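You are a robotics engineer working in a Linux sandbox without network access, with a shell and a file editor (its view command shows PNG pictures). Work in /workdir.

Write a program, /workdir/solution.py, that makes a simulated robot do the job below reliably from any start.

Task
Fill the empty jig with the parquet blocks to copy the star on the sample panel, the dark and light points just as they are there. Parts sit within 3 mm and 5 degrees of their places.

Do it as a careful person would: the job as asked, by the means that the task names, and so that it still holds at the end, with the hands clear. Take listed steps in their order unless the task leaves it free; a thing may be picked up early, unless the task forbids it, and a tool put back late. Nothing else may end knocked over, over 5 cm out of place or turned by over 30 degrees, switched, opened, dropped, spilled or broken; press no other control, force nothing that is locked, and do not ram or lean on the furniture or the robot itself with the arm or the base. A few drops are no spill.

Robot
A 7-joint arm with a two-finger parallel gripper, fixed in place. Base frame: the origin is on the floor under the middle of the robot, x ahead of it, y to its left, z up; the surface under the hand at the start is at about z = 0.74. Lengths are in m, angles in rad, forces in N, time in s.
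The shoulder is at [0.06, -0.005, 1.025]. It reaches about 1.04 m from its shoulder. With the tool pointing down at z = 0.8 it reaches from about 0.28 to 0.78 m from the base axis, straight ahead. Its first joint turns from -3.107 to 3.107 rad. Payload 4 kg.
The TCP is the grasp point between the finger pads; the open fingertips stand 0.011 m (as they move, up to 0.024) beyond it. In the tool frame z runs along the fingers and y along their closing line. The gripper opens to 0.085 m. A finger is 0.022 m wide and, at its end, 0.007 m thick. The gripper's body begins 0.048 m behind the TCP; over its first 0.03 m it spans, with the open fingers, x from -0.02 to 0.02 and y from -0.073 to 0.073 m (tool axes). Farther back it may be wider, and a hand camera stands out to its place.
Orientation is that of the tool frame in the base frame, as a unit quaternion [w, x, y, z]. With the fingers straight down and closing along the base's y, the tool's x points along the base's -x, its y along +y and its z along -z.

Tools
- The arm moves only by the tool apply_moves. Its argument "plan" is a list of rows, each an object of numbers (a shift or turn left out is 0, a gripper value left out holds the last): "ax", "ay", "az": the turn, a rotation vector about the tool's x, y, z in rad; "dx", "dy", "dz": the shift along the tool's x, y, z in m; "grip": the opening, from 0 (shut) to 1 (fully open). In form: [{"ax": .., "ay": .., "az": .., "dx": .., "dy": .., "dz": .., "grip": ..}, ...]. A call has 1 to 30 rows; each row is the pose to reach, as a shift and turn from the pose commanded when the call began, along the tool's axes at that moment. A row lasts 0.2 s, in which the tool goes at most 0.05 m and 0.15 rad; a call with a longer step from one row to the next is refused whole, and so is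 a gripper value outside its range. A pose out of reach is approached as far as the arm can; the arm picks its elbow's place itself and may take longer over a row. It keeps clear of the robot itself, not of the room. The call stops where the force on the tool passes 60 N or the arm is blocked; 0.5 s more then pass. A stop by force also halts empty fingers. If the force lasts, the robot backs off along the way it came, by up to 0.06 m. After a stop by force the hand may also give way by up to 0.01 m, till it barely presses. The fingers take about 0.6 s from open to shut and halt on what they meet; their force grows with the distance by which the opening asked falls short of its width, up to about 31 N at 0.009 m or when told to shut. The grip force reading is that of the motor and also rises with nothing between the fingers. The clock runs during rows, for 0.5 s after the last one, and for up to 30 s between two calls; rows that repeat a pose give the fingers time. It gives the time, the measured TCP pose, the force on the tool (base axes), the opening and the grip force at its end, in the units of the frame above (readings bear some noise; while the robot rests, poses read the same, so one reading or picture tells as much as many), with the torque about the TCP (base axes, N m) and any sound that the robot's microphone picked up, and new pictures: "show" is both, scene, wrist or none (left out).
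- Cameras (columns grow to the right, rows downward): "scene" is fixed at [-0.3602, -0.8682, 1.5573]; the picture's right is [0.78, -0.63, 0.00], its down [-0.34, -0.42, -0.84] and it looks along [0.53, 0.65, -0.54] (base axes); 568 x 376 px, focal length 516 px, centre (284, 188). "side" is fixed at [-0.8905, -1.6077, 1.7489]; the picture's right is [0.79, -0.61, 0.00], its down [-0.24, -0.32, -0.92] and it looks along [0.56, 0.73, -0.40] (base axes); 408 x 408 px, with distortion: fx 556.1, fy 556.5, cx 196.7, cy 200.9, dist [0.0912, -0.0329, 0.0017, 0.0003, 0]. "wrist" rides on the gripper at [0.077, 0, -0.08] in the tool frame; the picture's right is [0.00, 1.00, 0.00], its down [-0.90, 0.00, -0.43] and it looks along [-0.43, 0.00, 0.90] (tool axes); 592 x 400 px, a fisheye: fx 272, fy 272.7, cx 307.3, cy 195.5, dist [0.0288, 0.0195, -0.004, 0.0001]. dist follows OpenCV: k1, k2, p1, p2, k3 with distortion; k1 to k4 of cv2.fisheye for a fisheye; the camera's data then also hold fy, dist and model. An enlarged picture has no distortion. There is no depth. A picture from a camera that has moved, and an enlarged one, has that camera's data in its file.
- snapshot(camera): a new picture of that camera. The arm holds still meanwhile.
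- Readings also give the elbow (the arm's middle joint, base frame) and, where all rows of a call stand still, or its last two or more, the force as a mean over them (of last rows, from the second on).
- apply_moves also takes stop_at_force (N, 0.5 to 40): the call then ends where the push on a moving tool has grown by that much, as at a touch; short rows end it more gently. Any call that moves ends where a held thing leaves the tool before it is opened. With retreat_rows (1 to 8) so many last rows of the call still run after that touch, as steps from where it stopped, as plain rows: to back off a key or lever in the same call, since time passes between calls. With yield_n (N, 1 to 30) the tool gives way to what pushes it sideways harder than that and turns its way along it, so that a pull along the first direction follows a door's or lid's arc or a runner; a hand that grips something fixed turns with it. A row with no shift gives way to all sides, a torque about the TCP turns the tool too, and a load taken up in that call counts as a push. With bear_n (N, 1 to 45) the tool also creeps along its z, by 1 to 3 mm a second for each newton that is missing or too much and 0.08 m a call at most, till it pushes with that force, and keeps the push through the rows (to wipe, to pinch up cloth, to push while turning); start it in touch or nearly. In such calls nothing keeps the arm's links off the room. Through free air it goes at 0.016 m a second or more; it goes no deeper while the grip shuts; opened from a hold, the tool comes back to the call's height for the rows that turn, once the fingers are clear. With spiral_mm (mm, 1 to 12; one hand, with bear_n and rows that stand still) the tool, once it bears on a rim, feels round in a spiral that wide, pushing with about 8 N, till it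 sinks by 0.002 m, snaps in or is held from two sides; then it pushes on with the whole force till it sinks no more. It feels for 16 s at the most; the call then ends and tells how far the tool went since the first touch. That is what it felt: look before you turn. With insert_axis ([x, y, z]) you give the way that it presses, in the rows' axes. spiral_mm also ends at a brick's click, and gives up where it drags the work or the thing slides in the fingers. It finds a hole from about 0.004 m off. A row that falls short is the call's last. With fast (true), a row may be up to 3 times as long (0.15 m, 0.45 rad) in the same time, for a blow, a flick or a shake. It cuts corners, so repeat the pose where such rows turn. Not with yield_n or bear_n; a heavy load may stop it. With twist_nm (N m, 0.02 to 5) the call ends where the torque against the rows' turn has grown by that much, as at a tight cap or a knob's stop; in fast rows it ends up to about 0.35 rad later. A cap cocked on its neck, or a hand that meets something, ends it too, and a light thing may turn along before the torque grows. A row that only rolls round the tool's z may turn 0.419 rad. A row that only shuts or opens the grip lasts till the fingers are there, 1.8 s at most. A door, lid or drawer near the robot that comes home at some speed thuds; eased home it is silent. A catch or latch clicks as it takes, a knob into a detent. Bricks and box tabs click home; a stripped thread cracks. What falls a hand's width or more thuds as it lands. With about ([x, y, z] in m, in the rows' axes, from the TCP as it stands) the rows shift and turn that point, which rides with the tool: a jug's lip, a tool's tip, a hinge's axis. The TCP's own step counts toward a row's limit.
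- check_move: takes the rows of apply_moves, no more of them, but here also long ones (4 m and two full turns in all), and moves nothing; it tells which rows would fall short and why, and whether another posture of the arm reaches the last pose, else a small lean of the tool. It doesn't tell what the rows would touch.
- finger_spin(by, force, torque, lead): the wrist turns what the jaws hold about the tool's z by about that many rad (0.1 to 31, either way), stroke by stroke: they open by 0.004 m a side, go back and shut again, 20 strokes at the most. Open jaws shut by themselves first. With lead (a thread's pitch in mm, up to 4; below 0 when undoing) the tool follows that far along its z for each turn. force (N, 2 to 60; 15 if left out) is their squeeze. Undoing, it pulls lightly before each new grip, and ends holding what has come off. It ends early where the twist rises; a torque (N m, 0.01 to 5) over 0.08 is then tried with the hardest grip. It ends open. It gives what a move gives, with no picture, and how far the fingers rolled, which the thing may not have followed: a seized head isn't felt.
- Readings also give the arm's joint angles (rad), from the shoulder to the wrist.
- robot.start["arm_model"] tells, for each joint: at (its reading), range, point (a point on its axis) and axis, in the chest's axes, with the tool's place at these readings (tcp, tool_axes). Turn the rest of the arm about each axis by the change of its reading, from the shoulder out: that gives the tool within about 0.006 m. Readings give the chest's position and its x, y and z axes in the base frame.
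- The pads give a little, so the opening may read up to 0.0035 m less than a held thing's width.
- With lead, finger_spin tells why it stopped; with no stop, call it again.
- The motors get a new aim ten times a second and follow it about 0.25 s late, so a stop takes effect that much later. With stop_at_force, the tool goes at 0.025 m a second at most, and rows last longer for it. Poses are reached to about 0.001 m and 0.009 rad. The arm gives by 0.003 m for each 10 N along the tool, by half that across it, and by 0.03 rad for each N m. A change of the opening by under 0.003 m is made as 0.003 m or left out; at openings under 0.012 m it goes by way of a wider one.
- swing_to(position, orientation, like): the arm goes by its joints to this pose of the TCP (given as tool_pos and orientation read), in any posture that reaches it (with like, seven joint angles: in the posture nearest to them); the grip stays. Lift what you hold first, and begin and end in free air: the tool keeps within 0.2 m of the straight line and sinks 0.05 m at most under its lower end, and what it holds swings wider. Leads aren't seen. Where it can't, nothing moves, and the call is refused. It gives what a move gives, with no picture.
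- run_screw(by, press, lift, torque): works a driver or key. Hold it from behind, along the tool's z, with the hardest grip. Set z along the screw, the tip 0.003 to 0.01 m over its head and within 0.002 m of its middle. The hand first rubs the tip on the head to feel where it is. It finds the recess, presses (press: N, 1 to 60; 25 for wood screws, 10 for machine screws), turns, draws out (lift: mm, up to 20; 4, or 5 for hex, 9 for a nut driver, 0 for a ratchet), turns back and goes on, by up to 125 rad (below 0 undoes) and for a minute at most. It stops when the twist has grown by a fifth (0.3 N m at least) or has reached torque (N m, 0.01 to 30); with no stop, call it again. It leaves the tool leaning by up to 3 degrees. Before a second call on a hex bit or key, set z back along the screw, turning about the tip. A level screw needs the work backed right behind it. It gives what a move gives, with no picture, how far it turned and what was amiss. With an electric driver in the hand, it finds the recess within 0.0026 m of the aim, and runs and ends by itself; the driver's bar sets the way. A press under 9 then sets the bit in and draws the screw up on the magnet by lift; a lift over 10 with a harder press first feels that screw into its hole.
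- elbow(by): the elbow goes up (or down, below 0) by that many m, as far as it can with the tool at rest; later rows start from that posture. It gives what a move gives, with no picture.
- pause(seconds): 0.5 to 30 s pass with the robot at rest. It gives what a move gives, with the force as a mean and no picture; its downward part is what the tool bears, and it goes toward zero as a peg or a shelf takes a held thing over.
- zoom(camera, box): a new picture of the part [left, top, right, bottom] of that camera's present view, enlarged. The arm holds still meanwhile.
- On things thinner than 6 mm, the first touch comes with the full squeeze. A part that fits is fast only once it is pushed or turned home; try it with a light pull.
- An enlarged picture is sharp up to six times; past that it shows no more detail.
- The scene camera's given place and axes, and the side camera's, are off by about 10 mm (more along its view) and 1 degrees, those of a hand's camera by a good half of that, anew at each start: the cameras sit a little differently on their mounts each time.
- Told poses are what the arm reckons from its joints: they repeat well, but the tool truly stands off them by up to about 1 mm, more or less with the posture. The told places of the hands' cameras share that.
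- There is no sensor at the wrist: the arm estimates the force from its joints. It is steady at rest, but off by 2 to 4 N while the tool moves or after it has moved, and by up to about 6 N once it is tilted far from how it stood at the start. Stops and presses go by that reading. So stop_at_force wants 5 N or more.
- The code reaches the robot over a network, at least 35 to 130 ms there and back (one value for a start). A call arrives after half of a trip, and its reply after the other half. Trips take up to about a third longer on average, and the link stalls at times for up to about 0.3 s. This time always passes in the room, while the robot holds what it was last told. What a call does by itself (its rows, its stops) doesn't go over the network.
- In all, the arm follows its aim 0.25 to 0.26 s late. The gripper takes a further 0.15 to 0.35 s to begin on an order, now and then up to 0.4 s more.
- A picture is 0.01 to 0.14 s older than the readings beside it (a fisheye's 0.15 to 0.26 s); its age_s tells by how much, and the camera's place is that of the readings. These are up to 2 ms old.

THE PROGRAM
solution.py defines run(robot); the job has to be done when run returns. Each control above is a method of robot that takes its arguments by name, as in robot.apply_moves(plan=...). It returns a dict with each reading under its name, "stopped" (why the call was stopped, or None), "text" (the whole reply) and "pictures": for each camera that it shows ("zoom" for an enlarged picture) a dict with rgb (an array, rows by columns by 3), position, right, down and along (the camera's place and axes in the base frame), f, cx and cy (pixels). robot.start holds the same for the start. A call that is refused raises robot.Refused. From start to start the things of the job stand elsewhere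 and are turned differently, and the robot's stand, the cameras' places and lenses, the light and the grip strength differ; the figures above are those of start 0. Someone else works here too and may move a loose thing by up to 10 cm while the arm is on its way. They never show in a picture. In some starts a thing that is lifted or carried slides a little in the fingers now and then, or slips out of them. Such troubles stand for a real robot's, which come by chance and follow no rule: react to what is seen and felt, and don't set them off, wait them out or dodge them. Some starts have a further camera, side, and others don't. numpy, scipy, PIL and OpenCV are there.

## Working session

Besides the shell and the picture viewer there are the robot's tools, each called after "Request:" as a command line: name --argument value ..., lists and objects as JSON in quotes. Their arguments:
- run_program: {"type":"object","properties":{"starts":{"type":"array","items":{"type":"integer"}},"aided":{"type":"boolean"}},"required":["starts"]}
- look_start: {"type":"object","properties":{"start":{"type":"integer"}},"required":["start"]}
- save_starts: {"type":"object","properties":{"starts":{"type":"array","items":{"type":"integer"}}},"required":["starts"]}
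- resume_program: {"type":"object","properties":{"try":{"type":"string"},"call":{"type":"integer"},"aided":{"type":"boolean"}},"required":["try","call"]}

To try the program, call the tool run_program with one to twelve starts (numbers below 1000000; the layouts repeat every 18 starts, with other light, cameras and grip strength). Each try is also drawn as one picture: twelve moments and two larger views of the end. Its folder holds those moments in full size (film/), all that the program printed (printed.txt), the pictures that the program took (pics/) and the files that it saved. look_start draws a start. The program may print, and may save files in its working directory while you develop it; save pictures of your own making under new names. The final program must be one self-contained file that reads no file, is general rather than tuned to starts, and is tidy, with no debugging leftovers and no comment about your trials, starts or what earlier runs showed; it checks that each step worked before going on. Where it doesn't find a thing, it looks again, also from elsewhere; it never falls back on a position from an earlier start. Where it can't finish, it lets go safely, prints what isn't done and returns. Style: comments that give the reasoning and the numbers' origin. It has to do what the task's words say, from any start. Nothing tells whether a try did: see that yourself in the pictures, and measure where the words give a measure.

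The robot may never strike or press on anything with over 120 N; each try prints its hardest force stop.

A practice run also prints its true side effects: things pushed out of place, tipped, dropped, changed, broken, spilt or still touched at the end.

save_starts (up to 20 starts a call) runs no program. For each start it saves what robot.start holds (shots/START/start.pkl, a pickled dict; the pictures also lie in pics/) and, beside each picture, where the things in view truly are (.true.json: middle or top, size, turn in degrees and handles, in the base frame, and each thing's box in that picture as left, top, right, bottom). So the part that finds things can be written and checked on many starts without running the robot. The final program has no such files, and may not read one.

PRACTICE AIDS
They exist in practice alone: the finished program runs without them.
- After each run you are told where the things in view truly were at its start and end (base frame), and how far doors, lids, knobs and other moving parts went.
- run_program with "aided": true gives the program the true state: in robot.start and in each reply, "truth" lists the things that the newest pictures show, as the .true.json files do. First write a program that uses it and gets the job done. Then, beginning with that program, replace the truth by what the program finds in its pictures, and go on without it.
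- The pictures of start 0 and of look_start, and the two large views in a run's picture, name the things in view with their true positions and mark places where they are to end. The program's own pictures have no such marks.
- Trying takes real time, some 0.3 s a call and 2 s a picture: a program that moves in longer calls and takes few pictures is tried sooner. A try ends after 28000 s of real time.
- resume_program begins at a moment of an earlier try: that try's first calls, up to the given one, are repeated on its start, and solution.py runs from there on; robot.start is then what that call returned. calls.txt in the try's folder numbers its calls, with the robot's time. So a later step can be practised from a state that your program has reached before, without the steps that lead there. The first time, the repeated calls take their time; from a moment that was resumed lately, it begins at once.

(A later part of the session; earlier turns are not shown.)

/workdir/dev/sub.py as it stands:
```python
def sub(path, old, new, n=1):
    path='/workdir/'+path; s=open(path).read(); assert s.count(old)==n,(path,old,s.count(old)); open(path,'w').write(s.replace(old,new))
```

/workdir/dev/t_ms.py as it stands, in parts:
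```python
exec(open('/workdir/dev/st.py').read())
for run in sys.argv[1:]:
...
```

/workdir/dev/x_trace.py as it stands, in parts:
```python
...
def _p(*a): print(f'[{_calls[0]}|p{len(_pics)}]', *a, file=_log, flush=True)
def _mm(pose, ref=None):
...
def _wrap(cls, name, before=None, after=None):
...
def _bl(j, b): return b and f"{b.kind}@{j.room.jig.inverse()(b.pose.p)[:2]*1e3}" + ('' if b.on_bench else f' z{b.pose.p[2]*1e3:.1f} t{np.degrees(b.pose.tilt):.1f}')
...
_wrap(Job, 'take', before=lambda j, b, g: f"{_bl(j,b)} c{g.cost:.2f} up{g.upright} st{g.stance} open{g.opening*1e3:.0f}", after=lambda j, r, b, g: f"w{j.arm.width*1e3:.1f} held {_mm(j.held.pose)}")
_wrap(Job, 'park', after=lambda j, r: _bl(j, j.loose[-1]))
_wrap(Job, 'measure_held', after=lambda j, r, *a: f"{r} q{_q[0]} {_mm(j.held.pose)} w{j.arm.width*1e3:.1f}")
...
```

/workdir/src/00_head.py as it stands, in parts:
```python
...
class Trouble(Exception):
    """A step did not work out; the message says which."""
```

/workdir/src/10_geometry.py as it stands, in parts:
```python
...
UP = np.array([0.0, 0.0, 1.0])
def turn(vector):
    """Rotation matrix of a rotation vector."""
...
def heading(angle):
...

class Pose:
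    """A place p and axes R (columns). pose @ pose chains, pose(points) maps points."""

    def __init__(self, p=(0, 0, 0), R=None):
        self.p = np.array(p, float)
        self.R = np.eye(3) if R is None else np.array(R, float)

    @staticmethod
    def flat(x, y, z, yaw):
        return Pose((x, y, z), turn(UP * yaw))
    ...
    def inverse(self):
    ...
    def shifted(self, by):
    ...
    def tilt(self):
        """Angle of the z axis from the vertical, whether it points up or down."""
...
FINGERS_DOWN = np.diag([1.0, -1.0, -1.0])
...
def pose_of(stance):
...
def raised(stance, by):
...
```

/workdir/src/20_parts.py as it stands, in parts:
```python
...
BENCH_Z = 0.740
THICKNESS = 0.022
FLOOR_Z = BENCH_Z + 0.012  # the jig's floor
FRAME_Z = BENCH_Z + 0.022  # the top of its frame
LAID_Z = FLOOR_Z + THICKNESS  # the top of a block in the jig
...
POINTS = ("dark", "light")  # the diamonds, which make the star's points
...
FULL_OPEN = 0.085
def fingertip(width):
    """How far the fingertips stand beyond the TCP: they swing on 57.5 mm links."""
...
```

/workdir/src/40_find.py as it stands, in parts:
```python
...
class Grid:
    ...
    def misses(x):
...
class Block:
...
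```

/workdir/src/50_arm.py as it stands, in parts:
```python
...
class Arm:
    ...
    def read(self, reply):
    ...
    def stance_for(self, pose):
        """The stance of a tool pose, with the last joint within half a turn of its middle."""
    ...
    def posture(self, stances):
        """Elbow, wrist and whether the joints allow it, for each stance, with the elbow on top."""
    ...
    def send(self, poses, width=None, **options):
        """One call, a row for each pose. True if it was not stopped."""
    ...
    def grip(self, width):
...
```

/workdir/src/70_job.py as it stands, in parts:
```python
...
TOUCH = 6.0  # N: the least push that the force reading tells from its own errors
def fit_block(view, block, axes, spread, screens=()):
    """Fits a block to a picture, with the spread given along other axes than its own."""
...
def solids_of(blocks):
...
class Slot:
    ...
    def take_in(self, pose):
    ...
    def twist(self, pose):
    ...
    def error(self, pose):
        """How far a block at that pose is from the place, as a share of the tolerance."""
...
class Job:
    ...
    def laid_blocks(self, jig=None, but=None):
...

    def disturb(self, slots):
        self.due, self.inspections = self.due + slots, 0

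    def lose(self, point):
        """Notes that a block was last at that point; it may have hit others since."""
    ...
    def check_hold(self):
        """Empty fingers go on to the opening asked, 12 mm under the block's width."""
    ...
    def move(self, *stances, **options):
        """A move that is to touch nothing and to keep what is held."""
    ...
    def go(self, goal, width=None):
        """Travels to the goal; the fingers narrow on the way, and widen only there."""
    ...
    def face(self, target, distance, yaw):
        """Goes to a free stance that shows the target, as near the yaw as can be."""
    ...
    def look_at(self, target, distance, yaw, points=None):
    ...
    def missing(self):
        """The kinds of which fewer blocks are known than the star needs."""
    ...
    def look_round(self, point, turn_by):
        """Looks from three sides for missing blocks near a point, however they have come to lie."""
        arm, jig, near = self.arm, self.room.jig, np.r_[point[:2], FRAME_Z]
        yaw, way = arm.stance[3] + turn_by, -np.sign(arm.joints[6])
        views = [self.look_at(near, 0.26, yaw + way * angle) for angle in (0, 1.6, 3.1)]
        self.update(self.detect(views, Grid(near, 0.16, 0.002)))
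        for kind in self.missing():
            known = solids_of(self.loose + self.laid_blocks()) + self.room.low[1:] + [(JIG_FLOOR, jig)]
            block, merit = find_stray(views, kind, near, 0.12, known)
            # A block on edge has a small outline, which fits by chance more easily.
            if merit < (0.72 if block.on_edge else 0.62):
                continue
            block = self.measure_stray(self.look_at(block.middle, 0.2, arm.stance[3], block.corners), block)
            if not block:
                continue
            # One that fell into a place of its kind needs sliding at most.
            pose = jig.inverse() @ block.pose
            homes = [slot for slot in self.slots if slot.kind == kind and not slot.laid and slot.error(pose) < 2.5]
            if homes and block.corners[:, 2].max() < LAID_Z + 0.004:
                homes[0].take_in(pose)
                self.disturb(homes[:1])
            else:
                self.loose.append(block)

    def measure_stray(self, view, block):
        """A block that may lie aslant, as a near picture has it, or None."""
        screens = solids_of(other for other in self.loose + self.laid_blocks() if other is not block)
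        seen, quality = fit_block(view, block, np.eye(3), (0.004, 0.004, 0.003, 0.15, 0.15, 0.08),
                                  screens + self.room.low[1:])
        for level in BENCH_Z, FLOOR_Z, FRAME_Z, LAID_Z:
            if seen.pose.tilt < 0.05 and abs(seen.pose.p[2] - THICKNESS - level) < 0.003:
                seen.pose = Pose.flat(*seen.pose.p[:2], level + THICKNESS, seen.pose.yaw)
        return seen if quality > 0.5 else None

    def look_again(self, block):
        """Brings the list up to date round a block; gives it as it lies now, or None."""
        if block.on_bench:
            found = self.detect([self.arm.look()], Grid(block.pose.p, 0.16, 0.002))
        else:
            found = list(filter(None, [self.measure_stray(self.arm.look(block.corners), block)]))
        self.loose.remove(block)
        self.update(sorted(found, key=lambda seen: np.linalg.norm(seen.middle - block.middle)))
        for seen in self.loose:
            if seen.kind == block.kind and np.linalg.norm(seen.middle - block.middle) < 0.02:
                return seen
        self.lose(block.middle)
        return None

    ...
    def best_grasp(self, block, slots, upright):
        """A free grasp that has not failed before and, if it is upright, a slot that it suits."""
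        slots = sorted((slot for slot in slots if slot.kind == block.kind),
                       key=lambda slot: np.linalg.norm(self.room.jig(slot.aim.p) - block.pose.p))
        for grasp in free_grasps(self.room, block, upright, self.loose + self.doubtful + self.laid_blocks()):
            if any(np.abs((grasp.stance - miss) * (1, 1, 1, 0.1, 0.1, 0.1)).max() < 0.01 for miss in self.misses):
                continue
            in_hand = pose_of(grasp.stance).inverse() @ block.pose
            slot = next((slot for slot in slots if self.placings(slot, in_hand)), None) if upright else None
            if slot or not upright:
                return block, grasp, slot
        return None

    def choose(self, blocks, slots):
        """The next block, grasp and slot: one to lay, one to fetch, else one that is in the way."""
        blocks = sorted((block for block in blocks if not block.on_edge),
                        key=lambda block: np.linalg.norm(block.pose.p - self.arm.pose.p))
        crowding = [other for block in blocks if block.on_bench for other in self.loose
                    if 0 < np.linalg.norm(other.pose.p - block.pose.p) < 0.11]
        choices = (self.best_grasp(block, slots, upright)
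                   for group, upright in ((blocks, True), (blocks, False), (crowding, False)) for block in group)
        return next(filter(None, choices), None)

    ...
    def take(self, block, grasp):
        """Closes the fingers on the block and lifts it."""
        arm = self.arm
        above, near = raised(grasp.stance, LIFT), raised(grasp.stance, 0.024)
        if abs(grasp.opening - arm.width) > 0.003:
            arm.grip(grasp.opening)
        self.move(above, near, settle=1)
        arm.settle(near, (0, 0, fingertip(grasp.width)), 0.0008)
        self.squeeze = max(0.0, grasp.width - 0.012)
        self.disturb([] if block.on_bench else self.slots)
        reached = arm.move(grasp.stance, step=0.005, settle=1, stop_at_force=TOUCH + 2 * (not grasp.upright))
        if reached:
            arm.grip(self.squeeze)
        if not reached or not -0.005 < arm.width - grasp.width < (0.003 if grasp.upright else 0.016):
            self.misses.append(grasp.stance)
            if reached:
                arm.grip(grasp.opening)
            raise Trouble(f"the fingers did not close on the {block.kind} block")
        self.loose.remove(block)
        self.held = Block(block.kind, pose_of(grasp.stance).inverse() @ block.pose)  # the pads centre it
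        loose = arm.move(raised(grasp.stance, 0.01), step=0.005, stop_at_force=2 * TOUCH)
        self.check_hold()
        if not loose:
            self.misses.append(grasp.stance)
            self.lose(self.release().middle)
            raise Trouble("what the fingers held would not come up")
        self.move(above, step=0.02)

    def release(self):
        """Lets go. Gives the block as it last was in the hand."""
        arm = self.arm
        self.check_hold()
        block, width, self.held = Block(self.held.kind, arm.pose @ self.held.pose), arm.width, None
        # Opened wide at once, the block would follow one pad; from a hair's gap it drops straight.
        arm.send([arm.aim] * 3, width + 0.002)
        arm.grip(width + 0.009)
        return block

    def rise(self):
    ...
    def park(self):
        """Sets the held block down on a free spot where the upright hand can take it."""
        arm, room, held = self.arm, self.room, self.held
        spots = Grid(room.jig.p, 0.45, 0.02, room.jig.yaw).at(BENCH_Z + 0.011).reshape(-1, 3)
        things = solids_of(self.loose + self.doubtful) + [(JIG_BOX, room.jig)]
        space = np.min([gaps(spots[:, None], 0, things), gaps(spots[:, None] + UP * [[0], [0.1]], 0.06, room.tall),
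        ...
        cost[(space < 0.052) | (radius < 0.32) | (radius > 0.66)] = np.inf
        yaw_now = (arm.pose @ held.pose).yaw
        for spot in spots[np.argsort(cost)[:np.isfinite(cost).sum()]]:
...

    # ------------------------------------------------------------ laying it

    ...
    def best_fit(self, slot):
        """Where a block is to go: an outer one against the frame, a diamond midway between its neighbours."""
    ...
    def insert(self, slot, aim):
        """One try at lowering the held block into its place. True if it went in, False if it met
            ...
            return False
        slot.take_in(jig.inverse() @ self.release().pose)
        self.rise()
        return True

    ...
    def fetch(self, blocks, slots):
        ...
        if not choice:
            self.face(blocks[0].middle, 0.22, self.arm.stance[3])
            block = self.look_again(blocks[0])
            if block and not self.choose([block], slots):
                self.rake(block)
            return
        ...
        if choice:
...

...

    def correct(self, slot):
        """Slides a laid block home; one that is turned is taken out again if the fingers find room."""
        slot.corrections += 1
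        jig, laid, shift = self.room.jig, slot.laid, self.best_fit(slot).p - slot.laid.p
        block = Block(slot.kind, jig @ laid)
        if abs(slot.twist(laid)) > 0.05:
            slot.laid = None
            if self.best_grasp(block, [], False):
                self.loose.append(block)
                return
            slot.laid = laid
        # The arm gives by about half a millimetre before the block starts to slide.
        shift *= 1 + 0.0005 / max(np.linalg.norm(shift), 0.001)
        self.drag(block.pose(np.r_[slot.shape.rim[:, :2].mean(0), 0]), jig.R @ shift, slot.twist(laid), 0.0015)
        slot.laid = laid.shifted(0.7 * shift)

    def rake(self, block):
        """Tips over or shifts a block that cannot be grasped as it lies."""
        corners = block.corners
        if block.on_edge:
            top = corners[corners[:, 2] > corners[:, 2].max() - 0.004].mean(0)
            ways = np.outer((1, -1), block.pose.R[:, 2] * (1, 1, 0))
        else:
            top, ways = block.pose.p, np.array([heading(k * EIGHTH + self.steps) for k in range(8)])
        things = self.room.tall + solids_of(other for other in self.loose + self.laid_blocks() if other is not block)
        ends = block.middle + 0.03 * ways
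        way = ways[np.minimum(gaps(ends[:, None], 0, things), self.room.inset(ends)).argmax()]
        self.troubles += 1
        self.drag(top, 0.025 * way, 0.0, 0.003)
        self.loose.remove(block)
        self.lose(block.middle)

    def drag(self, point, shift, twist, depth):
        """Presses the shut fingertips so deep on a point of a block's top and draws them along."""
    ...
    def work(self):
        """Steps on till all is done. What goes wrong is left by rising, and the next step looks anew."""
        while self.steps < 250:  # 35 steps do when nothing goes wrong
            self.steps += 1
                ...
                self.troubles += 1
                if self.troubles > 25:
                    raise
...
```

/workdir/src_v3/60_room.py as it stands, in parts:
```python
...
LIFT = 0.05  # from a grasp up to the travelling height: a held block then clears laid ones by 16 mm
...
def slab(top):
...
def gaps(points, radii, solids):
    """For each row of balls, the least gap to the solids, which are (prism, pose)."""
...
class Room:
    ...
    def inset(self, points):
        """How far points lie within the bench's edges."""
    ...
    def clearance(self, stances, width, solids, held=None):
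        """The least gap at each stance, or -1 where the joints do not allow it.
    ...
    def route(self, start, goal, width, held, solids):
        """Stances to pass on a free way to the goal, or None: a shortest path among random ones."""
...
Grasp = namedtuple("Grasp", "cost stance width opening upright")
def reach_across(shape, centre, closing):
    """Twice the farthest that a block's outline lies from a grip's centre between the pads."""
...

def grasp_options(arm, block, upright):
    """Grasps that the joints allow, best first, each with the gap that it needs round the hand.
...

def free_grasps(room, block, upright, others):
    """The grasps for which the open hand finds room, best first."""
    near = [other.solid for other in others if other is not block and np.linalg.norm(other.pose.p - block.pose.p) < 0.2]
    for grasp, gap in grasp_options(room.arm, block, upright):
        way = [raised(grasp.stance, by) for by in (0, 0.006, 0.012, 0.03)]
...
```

```bash
cd /workdir && cat > /tmp/e3.py <<'EOF'
import sys; sys.path.insert(0,'/workdir/dev')
from sub import sub
J='src/70_job.py'; G='src/10_geometry.py'; S='src/45_stray.py'; R='src/60_room.py'; P='src/20_parts.py'
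def between(path,a,b,new):
    s=open('/workdir/'+path).read(); i=s.index(a); k=s.index(b,i); open('/workdir/'+path,'w').write(s[:i]+new+s[k:])
between(R,'def grasp_options(','def free_grasps(','''def side_holds(block, upright):
    """(cost, fingertips' pose, width, span) of the ways to hold a block by its sides.

    Upright ones hold it by its top few millimetres, ready for the jig. The others lean or sit
    askew and serve to fetch a block that is out of reach or hemmed in.
    """
    shape, steps = block.shape, np.arange(-2, 3) if not upright else np.zeros(1)
    leans = [(pitch, roll, FINGERS_DOWN @ turn((roll, 0, 0)) @ turn((0, pitch, 0)))
             for pitch in (np.arange(-6, 7) * 0.15 if not upright else steps) for roll in steps * 0.1]
    grips = shape.grips if upright else shape.grips + shape.spare_grips
    for (angle, width, centre), side, skew in itertools.product(grips, (0, np.pi), steps * 0.18):
        yawed = turn(UP * (angle - np.pi / 2 + side + skew))
        span = max(width, reach_across(shape, centre, yawed[:2, 1]))
        for pitch, roll, lean in leans:
            axes = yawed @ lean
            # A diamond is let go with the fingertips above its neighbours, so it is held shallowest.
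            depth = 0.0075 if block.kind in POINTS else 0.009
            if not upright:  # no deeper than leaves the lowest finger corner 4 mm above the bench
                depth = min(0.009 + 0.02 * abs(roll),
                            THICKNESS - 0.004 - 0.011 * abs(np.sin(pitch)) - (span / 2 + 0.015) * abs(roll))
            tips = block.pose @ Pose(np.r_[centre + 0.006 * axes[:2, 2], -depth], axes)
            cost = abs(pitch) + 4 * abs(roll) + 2 * abs(skew) + 28 * np.hypot(*centre)
            yield cost, tips, width, span + THICKNESS * abs(roll) / 2


def face_holds(block):
    """The same for holding a block that stands on edge by its two faces."""
    for side, pitch, short in itertools.product((1, -1), np.arange(-3, 4) * 0.2, (0.002, 0.007, 0.011)):
        closing = side * block.pose.R[:, 2]
        across = np.cross(UP, closing) / np.sin(block.pose.tilt)
        axes = np.c_[across, closing, np.cross(across, closing)] @ turn((0, pitch, 0))
        yield abs(pitch) + 60 * short, Pose(block.middle - short * axes[:, 2], axes), THICKNESS, THICKNESS + 0.002


def grasp_options(arm, block, upright):
    """Grasps that the joints allow, best first, each with the gap that it needs round the hand."""
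    holds = [] if block.on_edge else list(side_holds(block, upright))
    if block.pose.tilt > 0.7 and not upright:
        holds += face_holds(block)
    if not holds:
        return []
    stances = np.array([arm.stance_for(tips @ Pose(-UP * fingertip(width))) for _, tips, width, _ in holds])
    allowed = arm.posture(stances)[2] & arm.posture(raised(stances, LIFT))[2]
    turns = 0.05 * np.abs(stances[:, 3] - arm.stance[3])
    return sorted(((Grasp(cost + turning + extra, stance, width, min(FULL_OPEN, span + slack), upright), gap)
                   for (cost, _, width, span), stance, turning in itertools.compress(zip(holds, stances, turns), allowed)
                   for extra, slack, gap in ((0, 0.016, 0.004), (0.3, 0.010, 0.0025), (0.9, 0.006, 0.0015))),
                  key=lambda option: option[0].cost)


''')
between(J,'''            block = self.measure_stray(self.look_at(block.middle, 0.2''','    def look_again(','''            block = self.measure_stray(self.look_at(block.middle, 0.2, arm.stance[3], block.corners), block)
            if block:
                self.loose.append(block)
                self.adopt(block, 2)

    def adopt(self, block, within):
        """Counts a block as laid if it lies flat within so many tolerances of an empty place for it."""
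        pose = self.room.jig.inverse() @ block.pose
        for slot in self.slots:
            if (slot.kind == block.kind and not slot.laid and slot.corrections < 4 and slot.error(pose) < within
                    and block.corners[:, 2].max() < LAID_Z + 0.004):
                self.loose.remove(block)
                slot.take_in(pose)
                self.disturb([slot])
                return True
        return False

    def measure_stray(self, view, block):
        """A block that may lie aslant, as a near picture has it, or None."""
        screens = solids_of(self.others(block)) + self.room.low[1:]
        seen, quality = fit_block(view, block, np.eye(3), (0.004, 0.004, 0.003, 0.15, 0.15, 0.08), screens)
        if seen.pose.tilt < 0.15:  # one picture tells a slight tilt badly, and mostly there is none
            tops = THICKNESS + np.array([BENCH_Z, FLOOR_Z, FRAME_Z, LAID_Z])
            level = Pose.flat(*seen.pose.p[:2], tops[np.abs(tops - seen.pose.p[2]).argmin()], seen.pose.yaw)
            flat, fit = fit_block(view, Block(block.kind, level), np.eye(3), (0.003, 0.003, 0, 0, 0, 0.05), screens)
            if fit > quality - 0.05:
                seen, quality = flat, fit
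        return seen if quality > 0.7 else None

''')
sub(J,'''    def disturb(self, slots):
''','''    def others(self, block):
        return [other for other in self.loose + self.doubtful + self.laid_blocks() if other is not block]

    def disturb(self, slots):
''')
sub(J,'''upright, self.loose + self.doubtful + self.laid_blocks()):''','''upright, self.others(block)):''')
sub(R,'''    near = [other.solid for other in others if other is not block and np.linalg.norm(other.pose.p - block.pose.p) < 0.2]
''','''    near = [other.solid for other in others if np.linalg.norm(other.pose.p - block.pose.p) < 0.2]
''')
sub(J,'''        blocks = sorted((block for block in blocks if not block.on_edge),
                        key=lambda block: np.linalg.norm(block.pose.p - self.arm.pose.p))
''','''        blocks = sorted(blocks, key=lambda block: np.linalg.norm(block.pose.p - self.arm.pose.p))
''')
between(J,'''        self.squeeze = max(0.0, grasp.width - 0.012)''','    def release(','''        self.squeeze = max(0.0, grasp.width - 0.012)
        self.loose.remove(block)
        self.disturb([] if block.on_bench else self.slots)
        if arm.move(grasp.stance, step=0.005, settle=1, stop_at_force=TOUCH + 2 * (not grasp.upright)):
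            arm.grip(self.squeeze)
            # A fixed thing in the fingers would show in the first centimetre of the lift.
            if (-0.005 < arm.width - grasp.width < (0.003 if grasp.upright else 0.016)
                    and arm.move(raised(grasp.stance, 0.01), step=0.005, stop_at_force=2 * TOUCH)):
                self.held = Block(block.kind, pose_of(grasp.stance).inverse() @ block.pose)  # the pads centre it
                self.move(above, step=0.02)
                return
            if arm.width > self.squeeze + 0.005:
                self.misses.append(grasp.stance)
                arm.grip(grasp.opening)
        else:
            self.misses.append(grasp.stance)
        self.lose(block.middle)
        raise Trouble(f"the fingers did not get hold of the {block.kind} block")

''')
between(J,'''        yaw_now = (arm.pose @ held.pose).yaw''','    # ------------------------------------------------------------ laying it','''        # A block held by its faces is leaned to 0.65 rad from flat, past the tipping point of
        # each kind (0.83 for a triangle on its long side), and falls flat when let go.
        by_faces, axes = held.pose.tilt > 1.0, arm.pose.R @ held.pose.R
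        rests = [levelled(axes, side, 0.65) for side in (1, -1)] if by_faces else [levelled(axes, 1, 0.0)]
        for spot in spots[np.argsort(cost)[:np.isfinite(cost).sum()]]:
            for angle, rest in itertools.product(sorted(np.arange(-7, 8) * 0.4, key=abs), rests):
                block = Block(held.kind, Pose(R=turn(UP * angle) @ rest))
                block.pose.p += np.r_[(spot - block.middle)[:2], BENCH_Z - block.corners[:, 2].min()]
                stance = raised(arm.stance_for(block.pose @ held.pose.inverse()), 0.007 if by_faces else 0.001)
                if (room.clearance(stance, arm.width + 0.012, things + [slab(BENCH_Z - 0.004)])[0] > 0.005
                        and room.clearance(raised(stance, LIFT), arm.width, [room.cover], held)[0] > 0.008):
                    self.go(raised(stance, LIFT))
                    self.move(raised(stance, 0.018))
                    arm.move(stance, step=0.005, settle=1, stop_at_force=TOUCH + 2)
                    self.release()
                    if by_faces:  # one finger is under it
                        self.lose(spot)
                        self.move(stance - np.r_[0.04 * arm.pose.R[:, 2], 0, 0, 0], step=0.01)
                    else:
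                        self.loose.append(block)
                    self.rise()
                    return
        raise Trouble("no free spot on the bench")

''')
sub(G,'''class Pose:
''','''def levelled(axes, side, tilt):
    """The axes turned the shortest way, till their z (or -z, by the side) has that tilt."""
    normal = side * axes[:, 2]
    angle = np.arccos(np.clip(normal[2], -1, 1 - 1e-12))
    return turn(np.cross(normal, UP) * (angle - tilt) / np.sin(angle)) @ axes


class Pose:
''')
sub(J,'''            self.face(blocks[0].middle, 0.22, self.arm.stance[3])
            block = self.look_again(blocks[0])
            if block and not self.choose([block], slots):
''','''            block = blocks[self.troubles % len(blocks)]
            self.face(block.middle, 0.22, self.arm.stance[3])
            block = self.look_again(block)
            if block and not self.choose([block], slots) and not self.adopt(block, 5):
''')
between(J,'''    def correct(self, slot):''','    def drag(','''    def correct(self, slot):
        """Slides a laid block home. One that is turned is taken out again if the fingers find room."""
        slot.corrections += 1
        jig, laid, shift = self.room.jig, slot.laid, self.best_fit(slot).p - slot.laid.p
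        block, slot.laid = Block(slot.kind, jig @ laid), None
        stuck = slot.corrections > 3 and (slot.proud or slot.error(laid) > 0.9)
        if stuck or (abs(slot.twist(laid)) > 0.05 and self.best_grasp(block, [], False)):
            self.loose.append(block)
            return
        slot.laid = laid
        # The arm gives by about half a millimetre before the block starts to slide.
        shift *= 1 + 0.0005 / max(np.linalg.norm(shift), 0.001)
        self.drag(block.pose(np.r_[slot.shape.rim[:, :2].mean(0), 0]), jig.R @ shift, slot.twist(laid), 0.0015)
        slot.laid = laid.shifted(0.7 * shift)

    def rake(self, block):
        """Slides a block that cannot be grasped as it lies to the most open spot that it can reach."""
        corners, room = block.corners, self.room
        ways = np.array([heading(k * np.pi / 8 + self.steps) for k in range(16)])
        shifts = ways[:, None] * np.arange(0, 0.031, 0.003)[:, None]
        outline = np.vstack([block.shape.rim[:, :2], block.shape.prism.outline])
        points = block.pose(np.c_[outline, np.full(len(outline), 0.005 - THICKNESS)]) + shifts[:, :, None]
        things = room.tall + room.low[1:] + solids_of(self.others(block))
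        space = np.minimum(gaps(points[..., None, :], 0, things), room.inset(points))
        reached = np.logical_and.accumulate(space.min(2) > min(space[0, 0].min(), 0) - 0.001, axis=1)
        merit = np.where(reached, space.clip(0, 0.015).mean(2), -1)[:, 2:]
        self.troubles += 1
        top = corners[corners[:, 2] > corners[:, 2].max() - 0.004].mean(0)
        self.drag(top, shifts[:, 2:].reshape(-1, 3)[merit.argmax()], 0.0, 0.003)
        self.loose.remove(block)
        self.lose(block.middle)

''')
sub(J,'''        slot.take_in(jig.inverse() @ self.release().pose)
''','''        slot.take_in(jig.inverse() @ self.release().pose)
        slot.corrections = 0
''')
sub(J,'self.troubles > 25','self.troubles > 40')
sub(J,'self.steps < 250','self.steps < 300')
sub('dev/x_trace.py',"_wrap(Job, 'park', after=lambda j, r: _bl(j, j.loose[-1]))","_wrap(Job, 'park', after=lambda j, r: f'{j.loose and _bl(j, j.loose[-1])} {j.missing()}')\n_wrap(Job, 'adopt', after=lambda j, r, b, w: r)\n_wrap(Arm, 'grip', after=lambda a, r, w: f'{w*1e3:.1f} {a.width*1e3:.1f}')")
EOF
python3 /tmp/e3.py; dev/build.sh dev/x_trace.py dev/x_drop.py; python3 dev/lint.py | grep -v "unused local"; sed -n '/^\[2[7-9]|/,/^\[4[0-5]|/p' runs/016_start1/trace.txt | cut -c1-200 | head -12;  sed -n '/^\[39[7-9]|/,/^\[41[2-5]|/p' runs/015_start23/trace.txt | cut -c1-200 | head -12
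```

```text
unused globals ['_b']
unknown attrs set() unused attrs {'share_seen'}
long lines [760, 851, 875, 1092, 1231, 1294, 1973, 1981, 1983, 1984, 2009, 2010, 2011, 2012, 2013, 2017, 2023, 2024, 2025, 2039, 2041, 2051]
[27|p12] survey < n=16 ddddllllsssstttt jig [214.13 511.33 762.  ] y45.00 t0.00 mount [-1.53 -5.5  10.75 -3.14 -5.89 -6.44] easel [268.2    2.88 -22.  ] y4.95 t0.00 ddddllll [0.48 0.43 0.21 0.52]
[30|p13] look_again < triangle@[ 67.5  170.11] -> 0.8 n=16 
[30|p13] take > triangle@[ 67.57 170.87] c0.00 upTrue st[ 0.14  0.68  0.78  2.18  0.   -0.  ] open52
[32|p13] settle < True miss [ 0.16 -0.01  0.08] F[0.4 1.5 0.7]
[35|p13] step TROUBLE the fingers did not close on the triangle block
[39|p14] look_again < triangle@[ 67.57 170.87] -> None n=15 
[39|p14] hunt > 0 ['triangle'] [ 67.57 170.87]
[46|p17] hunt < [] n=16
[48|p18] look_again < square@[ -57.89 -251.81] -> 0.7 n=16 
[48|p18] take > square@[ -57.16 -251.65] c0.00 upTrue st[ 0.35  0.29  0.77  1.9   0.   -0.  ] open67
[49|p18] settle < True miss [-0.28  0.18 -0.03] F[ 0.8 -0.8  1.4]
[53|p18] take < w51.6 held [ 0.    0.   11.37] y90.00 t0.00
[398|p94] insert < True aim [-0.91 -0.01] F[ 0.9  0.2 -0.7]
[398|p94] lay < True [-0.8   0.39] -0.90
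[402|p95] measure_jig < q1.0 [-0.3   0.08 -0.22 -0.23  0.67 -0.07]
[403|p96] inspect < 15:(-1.7,0.2,0.1) minq 1.0 err 0.53
[405|p97] look_again < light@[-81.33 342.89] -> 0.2 n=3 
[405|p97] take > light@[-81.26 343.12] c0.00 upTrue st[ 0.48  0.55  0.78 -0.08  0.   -0.  ] open52
[406|p97] settle < True miss [-0.34  0.    0.62] F[ 0.4 -0.3 -1. ]
[409|p97] step TROUBLE the fingers did not close on the light block
[412|p98] look_again < light@[-81.26 343.12] -> None n=3 
```

```bash
cd /workdir && cat > /tmp/e4.py <<'EOF'
import sys; sys.path.insert(0,'/workdir/dev')
from sub import sub
J='src/70_job.py'
sub(J,'''            if arm.width > self.squeeze + 0.005:
                self.misses.append(grasp.stance)
                arm.grip(grasp.opening)
        else:
            self.misses.append(grasp.stance)
''','''            arm.grip(grasp.opening)
        self.misses.append(grasp.stance)
''')
EOF
python3 /tmp/e4.py; cat > dev/x_tumble.py <<'EOF'


# ---- development: blocks let fall on edge
_rng = np.random.default_rng(); _left = [5]
_lay = Job.lay
def _lay2(self, slot):
    arm, room = self.arm, self.room
    if _left[0] > 0 and _rng.random() < 0.3:
        for _ in range(3000):
            xy = _rng.uniform(-0.2, 0.2, 2) if _left[0] % 2 else _rng.uniform(-0.06, 0.06, 2)
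            p = room.jig((*xy, 0)); 
            if room.inset(p) < 0.08: continue
            axes = turn(UP * _rng.uniform(0, 6.3)) @ FINGERS_DOWN @ turn((0, _rng.choice((-1, 1)) * _rng.uniform(1.0, 1.3), 0))
            st = arm.stance_for(Pose((p[0], p[1], 0.82), axes) @ Pose(-self.held.middle))
            if room.clearance(st, 0.06, [room.cover], self.held)[0] > 0.011 and room.route(arm.stance, st, arm.width, self.held, []):
                self.go(st); _left[0] -= 1
                _p('INJECT', self.held.kind, _mm(arm.pose @ self.held.pose, room.jig))
                _send = arm.send([arm.aim] * 4, arm.width + 0.012); arm.send([arm.aim] * 2, self.squeeze); arm.lately = arm.pose
                self.check_hold()
                break
    return _lay(self, slot)
Job.lay = _lay2
EOF
dev/build.sh dev/x_trace.py dev/x_tumble.py
```

```text
(no output)
```

Request:
run_program --starts '[0,2,4,6]'

```text
start 0: the program ran to its end; ended at 672 s after 563 calls; force stops 0; side effects: none; picture: runs/017_start0/film.png
truly, at the start (base frame, m): walnut diamond middle [0.446, 0.192, 0.751], turned 77.0 degrees; maple diamond middle [0.449, -0.183, 0.751], turned -165.0 degrees; walnut diamond middle [0.413, -0.415, 0.751], turned -118.0 degrees; maple diamond middle [0.326, 0.269, 0.751], turned -74.0 degrees; walnut diamond middle [0.306, -0.013, 0.751], turned -153.0 degrees; maple diamond middle [0.336, -0.217, 0.751], turned -96.0 degrees; walnut diamond middle [0.302, -0.412, 0.751], turned 7.0 degrees; maple diamond middle [0.455, 0.367, 0.751], turned 92.0 degrees; oak triangle middle [0.559, 0.138, 0.751], turned 43.0 degrees; oak triangle middle [0.632, -0.158, 0.751], turned 169.0 degrees; oak triangle middle [0.68, 0.203, 0.751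], turned -126.0 degrees; oak triangle middle [0.517, -0.342, 0.751], turned -179.0 degrees; oak square middle [0.694, 0.317, 0.751], turned -23.0 degrees; oak square middle [0.549, -0.157, 0.751], turned 41.0 degrees; oak square middle [0.593, 0.352, 0.751], turned -149.0 degrees; oak square middle [0.727, -0.18, 0.751], turned 142.0 degrees
truly, at the end (base frame, m): walnut diamond middle [0.444, 0.054, 0.763], turned -157.0 degrees; maple diamond middle [0.445, -0.034, 0.763], turned -23.0 degrees; walnut diamond middle [0.482, -0.035, 0.763], turned -158.0 degrees; maple diamond middle [0.418, 0.029, 0.763], turned 67.0 degrees; walnut diamond middle [0.508, 0.029, 0.763], turned -68.0 degrees; maple diamond middle [0.508, -0.008, 0.763], turned -113.0 degrees; walnut diamond middle [0.419, -0.009, 0.763], turned 113.0 degrees; maple diamond middle [0.481, 0.055, 0.763], turned 158.0 degrees; oak triangle middle [0.392, 0.01, 0.763], turned -180.0 degrees; oak triangle middle [0.534, 0.01, 0.763], turned 0.0 degrees; oak triangle middle [0.463, 0.081, 0.763], turned 90.0 degrees; oak triangle middle [0.462, -0.061, 0.763], turned -90.0 degrees; oak square middle [0.4, -0.053, 0.763], turned 0.0 degrees; oak square middle [0.526, -0.054, 0.763], turned 0.0 degrees; oak square middle [0.4, 0.073, 0.763], turned 90.0 degrees; oak square middle [0.526, 0.073, 0.763], turned 180.0 degrees
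Setback: a square block slipped out of the fingers.
Setback: a dark block slipped out of the fingers.
Done: all sixteen blocks lie in their places.
laid 16 calls 563 pics 166 secs 1042

start 2: the program ran to its end; ended at 845 s after 684 calls; force stops 0; side effects: none; picture: runs/017_start2/film.png
truly, at the start (base frame, m): walnut diamond middle [0.474, 0.395, 0.751], turned -85.0 degrees; maple diamond middle [0.457, -0.02, 0.751], turned 121.0 degrees; walnut diamond middle [0.327, -0.071, 0.751], turned -92.0 degrees; maple diamond middle [0.301, 0.223, 0.751], turned -169.0 degrees; walnut diamond middle [0.32, 0.433, 0.751], turned -108.0 degrees; maple diamond middle [0.42, -0.178, 0.751], turned -98.0 degrees; walnut diamond middle [0.301, 0.014, 0.751], turned -19.0 degrees; maple diamond middle [0.355, 0.508, 0.751], turned -82.0 degrees; oak triangle middle [0.49, 0.316, 0.751], turned -116.0 degrees; oak triangle middle [0.559, -0.194, 0.751], turned 125.0 degrees; oak triangle middle [0.551, 0.488, 0.751], turned 60.0 degrees; oak triangle middle [0.311, -0.276, 0.751], turned 77.0 degrees; oak square middle [0.654, 0.379, 0.751], turned -180.0 degrees; oak square middle [0.661, 0.002, 0.751], turned -102.0 degrees; oak square middle [0.641, 0.482, 0.751], turned -144.0 degrees; oak square middle [0.585, -0.082, 0.751], turned 59.0 degrees
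truly, at the end (base frame, m): walnut diamond middle [0.444, 0.205, 0.763], turned -157.0 degrees; maple diamond middle [0.445, 0.116, 0.763], turned 158.0 degrees; walnut diamond middle [0.419, 0.142, 0.763], turned 112.0 degrees; maple diamond middle [0.418, 0.179, 0.763], turned 68.0 degrees; walnut diamond middle [0.508, 0.178, 0.763], turned 112.0 degrees; maple diamond middle [0.508, 0.142, 0.763], turned -113.0 degrees; walnut diamond middle [0.482, 0.116, 0.763], turned -159.0 degrees; maple diamond middle [0.482, 0.203, 0.763], turned 158.0 degrees; oak triangle middle [0.464, 0.231, 0.763], turned 90.0 degrees; oak triangle middle [0.392, 0.159, 0.763], turned -180.0 degrees; oak triangle middle [0.534, 0.16, 0.763], turned 0.0 degrees; oak triangle middle [0.462, 0.089, 0.763], turned -90.0 degrees; oak square middle [0.4, 0.223, 0.763], turned 0.0 degrees; oak square middle [0.526, 0.223, 0.763], turned 90.0 degrees; oak square middle [0.4, 0.097, 0.763], turned 90.0 degrees; oak square middle [0.526, 0.097, 0.763], turned 90.0 degrees
Setback: a square block slipped out of the fingers.
Setback: a square block slipped out of the fingers.
Setback: a light block slipped out of the fingers.
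Setback: the fingers did not get hold of the light block.
Setback: the fingers did not get hold of the dark block.
Done: all sixteen blocks lie in their places.
laid 16 calls 684 pics 216 secs 1302

start 4: the program ran to its end; ended at 795 s after 717 calls; force stops 0; side effects: none; picture: runs/017_start4/film.png
truly, at the start (base frame, m): walnut diamond middle [0.617, 0.435, 0.751], turned -67.0 degrees; maple diamond middle [0.346, -0.148, 0.751], turned 108.0 degrees; walnut diamond middle [0.649, -0.144, 0.751], turned 173.0 degrees; maple diamond middle [0.477, 0.405, 0.751], turned -67.0 degrees; walnut diamond middle [0.293, 0.255, 0.751], turned -179.0 degrees; maple diamond middle [0.303, 0.129, 0.751], turned 167.0 degrees; walnut diamond middle [0.481, -0.114, 0.751], turned -101.0 degrees; maple diamond middle [0.432, 0.494, 0.751], turned 105.0 degrees; oak triangle middle [0.316, 0.564, 0.751], turned 169.0 degrees; oak triangle middle [0.445, -0.034, 0.751], turned -45.0 degrees; oak triangle middle [0.607, 0.554, 0.751], turned -175.0 degrees; oak triangle middle [0.638, 0.038, 0.751], turned -2.0 degrees; oak square middle [0.59, 0.34, 0.751], turned -25.0 degrees; oak square middle [0.353, 0.02, 0.751], turned -112.0 degrees; oak square middle [0.716, 0.508, 0.751], turned 157.0 degrees; oak square middle [0.558, 0.045, 0.751], turned 61.0 degrees
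truly, at the end (base frame, m): walnut diamond middle [0.444, 0.255, 0.763], turned 22.0 degrees; maple diamond middle [0.507, 0.192, 0.763], turned -113.0 degrees; walnut diamond middle [0.508, 0.229, 0.763], turned 112.0 degrees; maple diamond middle [0.482, 0.253, 0.763], turned -23.0 degrees; walnut diamond middle [0.418, 0.191, 0.763], turned 111.0 degrees; maple diamond middle [0.445, 0.165, 0.763], turned -24.0 degrees; walnut diamond middle [0.482, 0.165, 0.763], turned 22.0 degrees; maple diamond middle [0.42, 0.227, 0.763], turned 66.0 degrees; oak triangle middle [0.464, 0.281, 0.763], turned 90.0 degrees; oak triangle middle [0.463, 0.138, 0.763], turned -90.0 degrees; oak triangle middle [0.392, 0.21, 0.763], turned 180.0 degrees; oak triangle middle [0.534, 0.209, 0.763], turned 0.0 degrees; oak square middle [0.526, 0.273, 0.763], turned -90.0 degrees; oak square middle [0.4, 0.146, 0.763], turned 90.0 degrees; oak square middle [0.526, 0.146, 0.763], turned 0.0 degrees; oak square middle [0.4, 0.273, 0.763], turned 0.0 degrees
Setback: a square block slipped out of the fingers.
Setback: a square block slipped out of the fingers.
Setback: a square block slipped out of the fingers.
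Setback: a square block slipped out of the fingers.
Done: all sixteen blocks lie in their places.
laid 16 calls 717 pics 249 secs 1264

start 6: the program ran to its end; ended at 721 s after 578 calls; force stops 0; side effects: none; picture: runs/017_start6/film.png
truly, at the start (base frame, m): walnut diamond middle [0.576, 0.002, 0.751], turned -82.0 degrees; maple diamond middle [0.441, -0.059, 0.751], turned -15.0 degrees; walnut diamond middle [0.316, -0.2, 0.751], turned -177.0 degrees; maple diamond middle [0.753, -0.126, 0.751], turned 135.0 degrees; walnut diamond middle [0.663, 0.053, 0.751], turned -131.0 degrees; maple diamond middle [0.239, -0.312, 0.751], turned 4.0 degrees; walnut diamond middle [0.455, -0.332, 0.751], turned 42.0 degrees; maple diamond middle [0.778, 0.09, 0.751], turned -157.0 degrees; oak triangle middle [0.81, -0.218, 0.751], turned -19.0 degrees; oak triangle middle [0.371, -0.485, 0.751], turned -137.0 degrees; oak triangle middle [0.76, -0.023, 0.751], turned 118.0 degrees; oak triangle middle [0.262, -0.456, 0.751], turned -96.0 degrees; oak square middle [0.926, -0.069, 0.751], turned 110.0 degrees; oak square middle [0.393, -0.251, 0.751], turned 50.0 degrees; oak square middle [0.873, -0.141, 0.751], turned -57.0 degrees; oak square middle [0.573, -0.507, 0.751], turned -44.0 degrees
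truly, at the end (base frame, m): walnut diamond middle [0.566, -0.136, 0.763], turned -23.0 degrees; maple diamond middle [0.529, -0.135, 0.763], turned -158.0 degrees; walnut diamond middle [0.502, -0.16, 0.763], turned -113.0 degrees; maple diamond middle [0.592, -0.161, 0.763], turned 113.0 degrees; walnut diamond middle [0.591, -0.197, 0.763], turned 68.0 degrees; maple diamond middle [0.504, -0.196, 0.763], turned -68.0 degrees; walnut diamond middle [0.528, -0.224, 0.763], turned 157.0 degrees; maple diamond middle [0.565, -0.223, 0.763], turned -156.0 degrees; oak triangle middle [0.598, -0.229, 0.763], turned -45.0 degrees; oak triangle middle [0.496, -0.229, 0.763], turned -135.0 degrees; oak triangle middle [0.598, -0.129, 0.763], turned 45.0 degrees; oak triangle middle [0.497, -0.128, 0.763], turned 135.0 degrees; oak square middle [0.547, -0.089, 0.763], turned -135.0 degrees; oak square middle [0.457, -0.179, 0.763], turned -135.0 degrees; oak square middle [0.636, -0.179, 0.763], turned -45.0 degrees; oak square middle [0.547, -0.268, 0.763], turned -135.0 degrees
Setback: a square block slipped out of the fingers.
Done: all sixteen blocks lie in their places.
laid 16 calls 578 pics 153 secs 1066
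```

```bash
cd /workdir; for s in 0 2 4 6; do echo == $s; grep -E "INJECT|TROUBLE|STOPPED|find_stray|rake|adopt|correct|take > .* t[0-9]|park.*'" runs/017_start$s/trace.txt | cut -c1-130; done
```

```text
== 0
[151|p38] INJECT square [94.11 57.66 64.31] y10.13 t59.41
[153|p38] step TROUBLE a square block slipped out of the fingers
[405|p95] STOPPED stopped in row 10: the held thing left the tool; the commanded pose is now  at [ 370.  -173.1  825.2] F [0.0, 1.
[405|p95] step TROUBLE a dark block slipped out of the fingers
== 2
[63|p18] INJECT square [ 132.54 -157.87   63.86] y83.48 t60.87
[65|p18] step TROUBLE a square block slipped out of the fingers
[86|p24] INJECT square [ 23.83 -27.37  62.44] y-148.91 t66.90
[88|p24] step TROUBLE a square block slipped out of the fingers
[97|p27] find_stray < 0.97 square@[ 9.59 16.8 ] z773.2 t2.8
[100|p28] adopt < False
[102|p29] take > square@[ 9.68 16.73] z774.0 t0.0 c0.00 upTrue st[ 0.47  0.18  0.79 -1.    0.   -0.  ] open67
[324|p73] STOPPED stopped in row 4: the held thing left the tool; the commanded pose is now t at [444.8 116.3 824.9] F [-0.2, -0.3
[324|p73] step TROUBLE a light block slipped out of the fingers
[333|p76] find_stray < 0.91 light@[ 14.2  -18.41] z779.8 t46.3
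[335|p77] adopt < False
[337|p78] take > light@[ 14.47 -18.52] z780.7 t42.4 c0.72 upFalse st[ 0.47  0.15  0.79  1.63 -0.66 -0.34] open64
[341|p78] step TROUBLE the fingers did not get hold of the light block
[350|p81] find_stray < 0.89 light@[ 28.98 -43.94] z771.2 t79.3
[352|p82] adopt < False
[354|p83] take > light@[ 28.83 -43.76] z771.1 t78.8 c0.66 upFalse st[ 0.49  0.12  0.81 -2.13  0.1   0.17] open40
[366|p83] park < light@[ -43.36 -338.03] ['light']
[384|p96] correct > slot 7 err 1.09 proud False to [0. 0.]
[487|p125] step TROUBLE the fingers did not get hold of the dark block
[551|p150] STOPPED stopped in row 3: the force on the tool changed by as much as was asked; th at [507.7 140.7 808.7] F [0.0, 1.1,
== 4
[37|p13] INJECT square [-71.24  48.42  63.02] y111.32 t63.47
[39|p13] step TROUBLE a square block slipped out of the fingers
[48|p16] find_stray < 0.93 square@[-30.19  49.11] z776.6 t89.9
[51|p17] adopt < False
[53|p18] take > square@[-30.08  48.84] z777.9 t90.0 c0.12 upFalse st[ 0.43  0.27  0.8  -0.01  0.   -0.  ] open40
[60|p18] step TROUBLE a square block slipped out of the fingers
[61|p18] STOPPED stopped in row 1: the held thing left the tool; the commanded pose is now t at [324.6 397.  804.6] F [1.4, -1.6, 
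[291|p60] STOPPED stopped in row 1: the held thing left the tool; the commanded pose is now t at [344.4 409.1 788.7] F [0.7, -0.5,
[291|p60] step TROUBLE a square block slipped out of the fingers
[316|p72] INJECT square [-23.05 -22.31  63.59] y-85.71 t60.43
[318|p72] step TROUBLE a square block slipped out of the fingers
[327|p75] find_stray < 0.92 square@[-20.95 -16.91] z782.5 t31.1
[329|p76] adopt < False
[332|p77] take > square@[-21.29 -17.2 ] z783.4 t29.1 c0.00 upTrue st[ 0.45  0.2   0.79  0.98 -0.41  0.3 ] open67
[385|p94] correct > slot 10 err 0.49 proud False to [0.32 0.08]
[632|p181] correct > slot 8 err 0.72 proud False to [0.89 0.21]
[656|p198] correct > slot 8 err 0.80 proud False to [1.06 0.02]
== 6
[273|p52] INJECT square [ 36.24 -59.66  61.32] y-94.03 t67.88
[275|p52] step TROUBLE a square block slipped out of the fingers
[285|p55] find_stray < 0.93 square@[ 16.35 -13.78] z774.1 t1.3
[288|p56] adopt < False
[290|p57] take > square@[ 15.73 -13.41] z774.0 t0.0 c0.36 upFalse st[ 0.55 -0.2   0.79 -2.56  0.   -0.  ] open72
```

```bash
cd /workdir && sed -n '/^\[53|/,/^\[8[0-9]|/p' runs/017_start4/trace.txt | cut -c1-220 | head -24; echo; sed -n '/^\[337|/,/^\[40[0-9]|/p' runs/017_start2/trace.txt | cut -c1-260 | head -40; cat runs/017_start4/calls.txt | sed -n 52,64p | cut -c1-200
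```

```text
[53|p18] measure_stray < q0.95 square@[-30.08  48.84] z777.9 t90.0
[53|p18] look_again < square@[-30.13  49.1 ] z777.2 t89.6 -> 0.7 n=16 
[53|p18] take > square@[-30.08  48.84] z777.9 t90.0 c0.12 upFalse st[ 0.43  0.27  0.8  -0.01  0.   -0.  ] open40
[54|p18] settle < True miss [-0.1   0.64  0.56] F[-0.1 -1.   2.9]
[56|p18] grip < 10.0 21.8
[58|p18] take < w21.8 held [ 0.   11.   25.74] y-0.00 t90.00
[60|p18] step TROUBLE a square block slipped out of the fingers
[61|p18] STOPPED stopped in row 1: the held thing left the tool; the commanded pose is now t at [324.6 397.  804.6] F [1.4, -1.6, 3.1] w 0.0101
[61|p18] hunt > 0 ['square'] [-120.12  179.94]
[64|p18] grip < 85.0 85.0
[69|p21] hunt < [] n=16
[72|p22] look_again < square@[-129.35  136.27] -> 0.4 n=16 
[72|p22] take > square@[-129.65  136.59] c0.00 upTrue st[ 0.33  0.35  0.77  2.3   0.   -0.  ] open67
[73|p22] settle < True miss [0.08 0.69 0.27] F[-0.3 -0.4  2.6]
[75|p22] grip < 39.2 51.1
[77|p22] take < w51.1 held [ 0.    0.   11.37] y90.00 t0.00
[77|p22] lay > slot 1 square
[79|p23] measure_held < True q0.96 [ 0.44  0.08 11.59] y90.13 t0.00 w51.1
[81|p24] measure_jig < q0.98 [-0.35 -0.18  0.25  0.37 -0.5  -1.4 ]

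[337|p78] measure_stray < q1.0 light@[ 14.47 -18.52] z780.7 t42.4
[337|p78] look_again < light@[ 14.78 -18.68] z779.7 t45.6 -> 1.1 n=7 
[337|p78] take > light@[ 14.47 -18.52] z780.7 t42.4 c0.72 upFalse st[ 0.47  0.15  0.79  1.63 -0.66 -0.34] open64
[338|p78] settle < True miss [-0.16 -0.19  0.24] F[-1.3  1.1  4. ]
[340|p78] grip < 24.0 24.0
[341|p78] grip < 63.7 64.0
[341|p78] step TROUBLE the fingers did not get hold of the light block
[342|p78] hunt > 0 ['light'] [ 17.84 -25.13]
[345|p78] grip < 85.0 85.1
[350|p81] find_stray < 0.89 light@[ 28.98 -43.94] z771.2 t79.3
[352|p82] measure_stray < q0.91 light@[ 28.9  -43.73] z772.0 t78.7
[352|p82] adopt < False
[352|p82] hunt < [] n=7
[354|p83] measure_stray < q0.93 light@[ 28.83 -43.76] z771.1 t78.8
[354|p83] look_again < light@[ 28.9  -43.73] z772.0 t78.7 -> 1.0 n=7 
[354|p83] take > light@[ 28.83 -43.76] z771.1 t78.8 c0.66 upFalse st[ 0.49  0.12  0.81 -2.13  0.1   0.17] open40
[355|p83] settle < True miss [0.46 0.42 0.56] F[-0.3  0.7  1. ]
[357|p83] grip < 10.0 22.0
[359|p83] take < w22.0 held [  0.   -11.    34.74] y180.00 t90.00
[364|p83] grip < 31.0 30.8
[366|p83] park < light@[ -43.36 -338.03] ['light']
[366|p83] hunt > 0 ['light'] [  20. -180.]
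[368|p83] grip < 85.0 85.1
[373|p86] hunt < [] n=7
[375|p87] measure_jig < q0.97 [-0.44 -0.34 -0.2   0.46  0.37  0.06]
[384|p96] inspect < 0:(-0.2,-0.1,-0.0) 1:(0.5,-0.0,0.1) 2:(0.7,0.9,-0.3) 3:(-0.1,0.7,0.1) 4:(-0.1,-0.2,0.0) 5:(1.1,-0.0,0.0) 6:(0.7,-0.2,0.2) 7:(-3.2,1.6,1.0) 13:(0.4,0.1,0.3) minq 0.55 err 1.09
[384|p96] correct > slot 7 err 1.09 proud False to [0. 0.]
[384|p96] drag > [ -3.06 -75.29  12.  ] by [ 3.61 -1.87  0.  ] tw -0.018
[391|p96] grip < 85.0 85.1
[392|p97] measure_jig < q0.98 [-0.42 -0.22 -0.01  0.24  0.35  0.12]
[401|p106] inspect < 0:(-0.2,-0.3,0.1) 1:(0.5,-0.3,0.1) 2:(0.7,0.6,-0.3) 3:(-0.1,0.3,0.1) 4:(-0.1,-0.5,-0.0) 5:(1.2,-0.3,-0.0) 6:(0.7,-0.5,0.2) 7:(-0.9,0.3,0.0) 13:(0.4,-0.2,0.3) minq 0.55 err 0.44
52 107.2 s apply_moves
53 107.3 s zoom
54 108.8 s apply_moves
55 110.5 s apply_moves
56 111.9 s apply_moves
57 113.0 s apply_moves
58 114.0 s apply_moves
59 117.2 s apply_moves
60 117.9 s apply_moves
61 118.3 s apply_moves
62 120.0 s elbow
63 122.6 s apply_moves
64 124.3 s apply_moves
```

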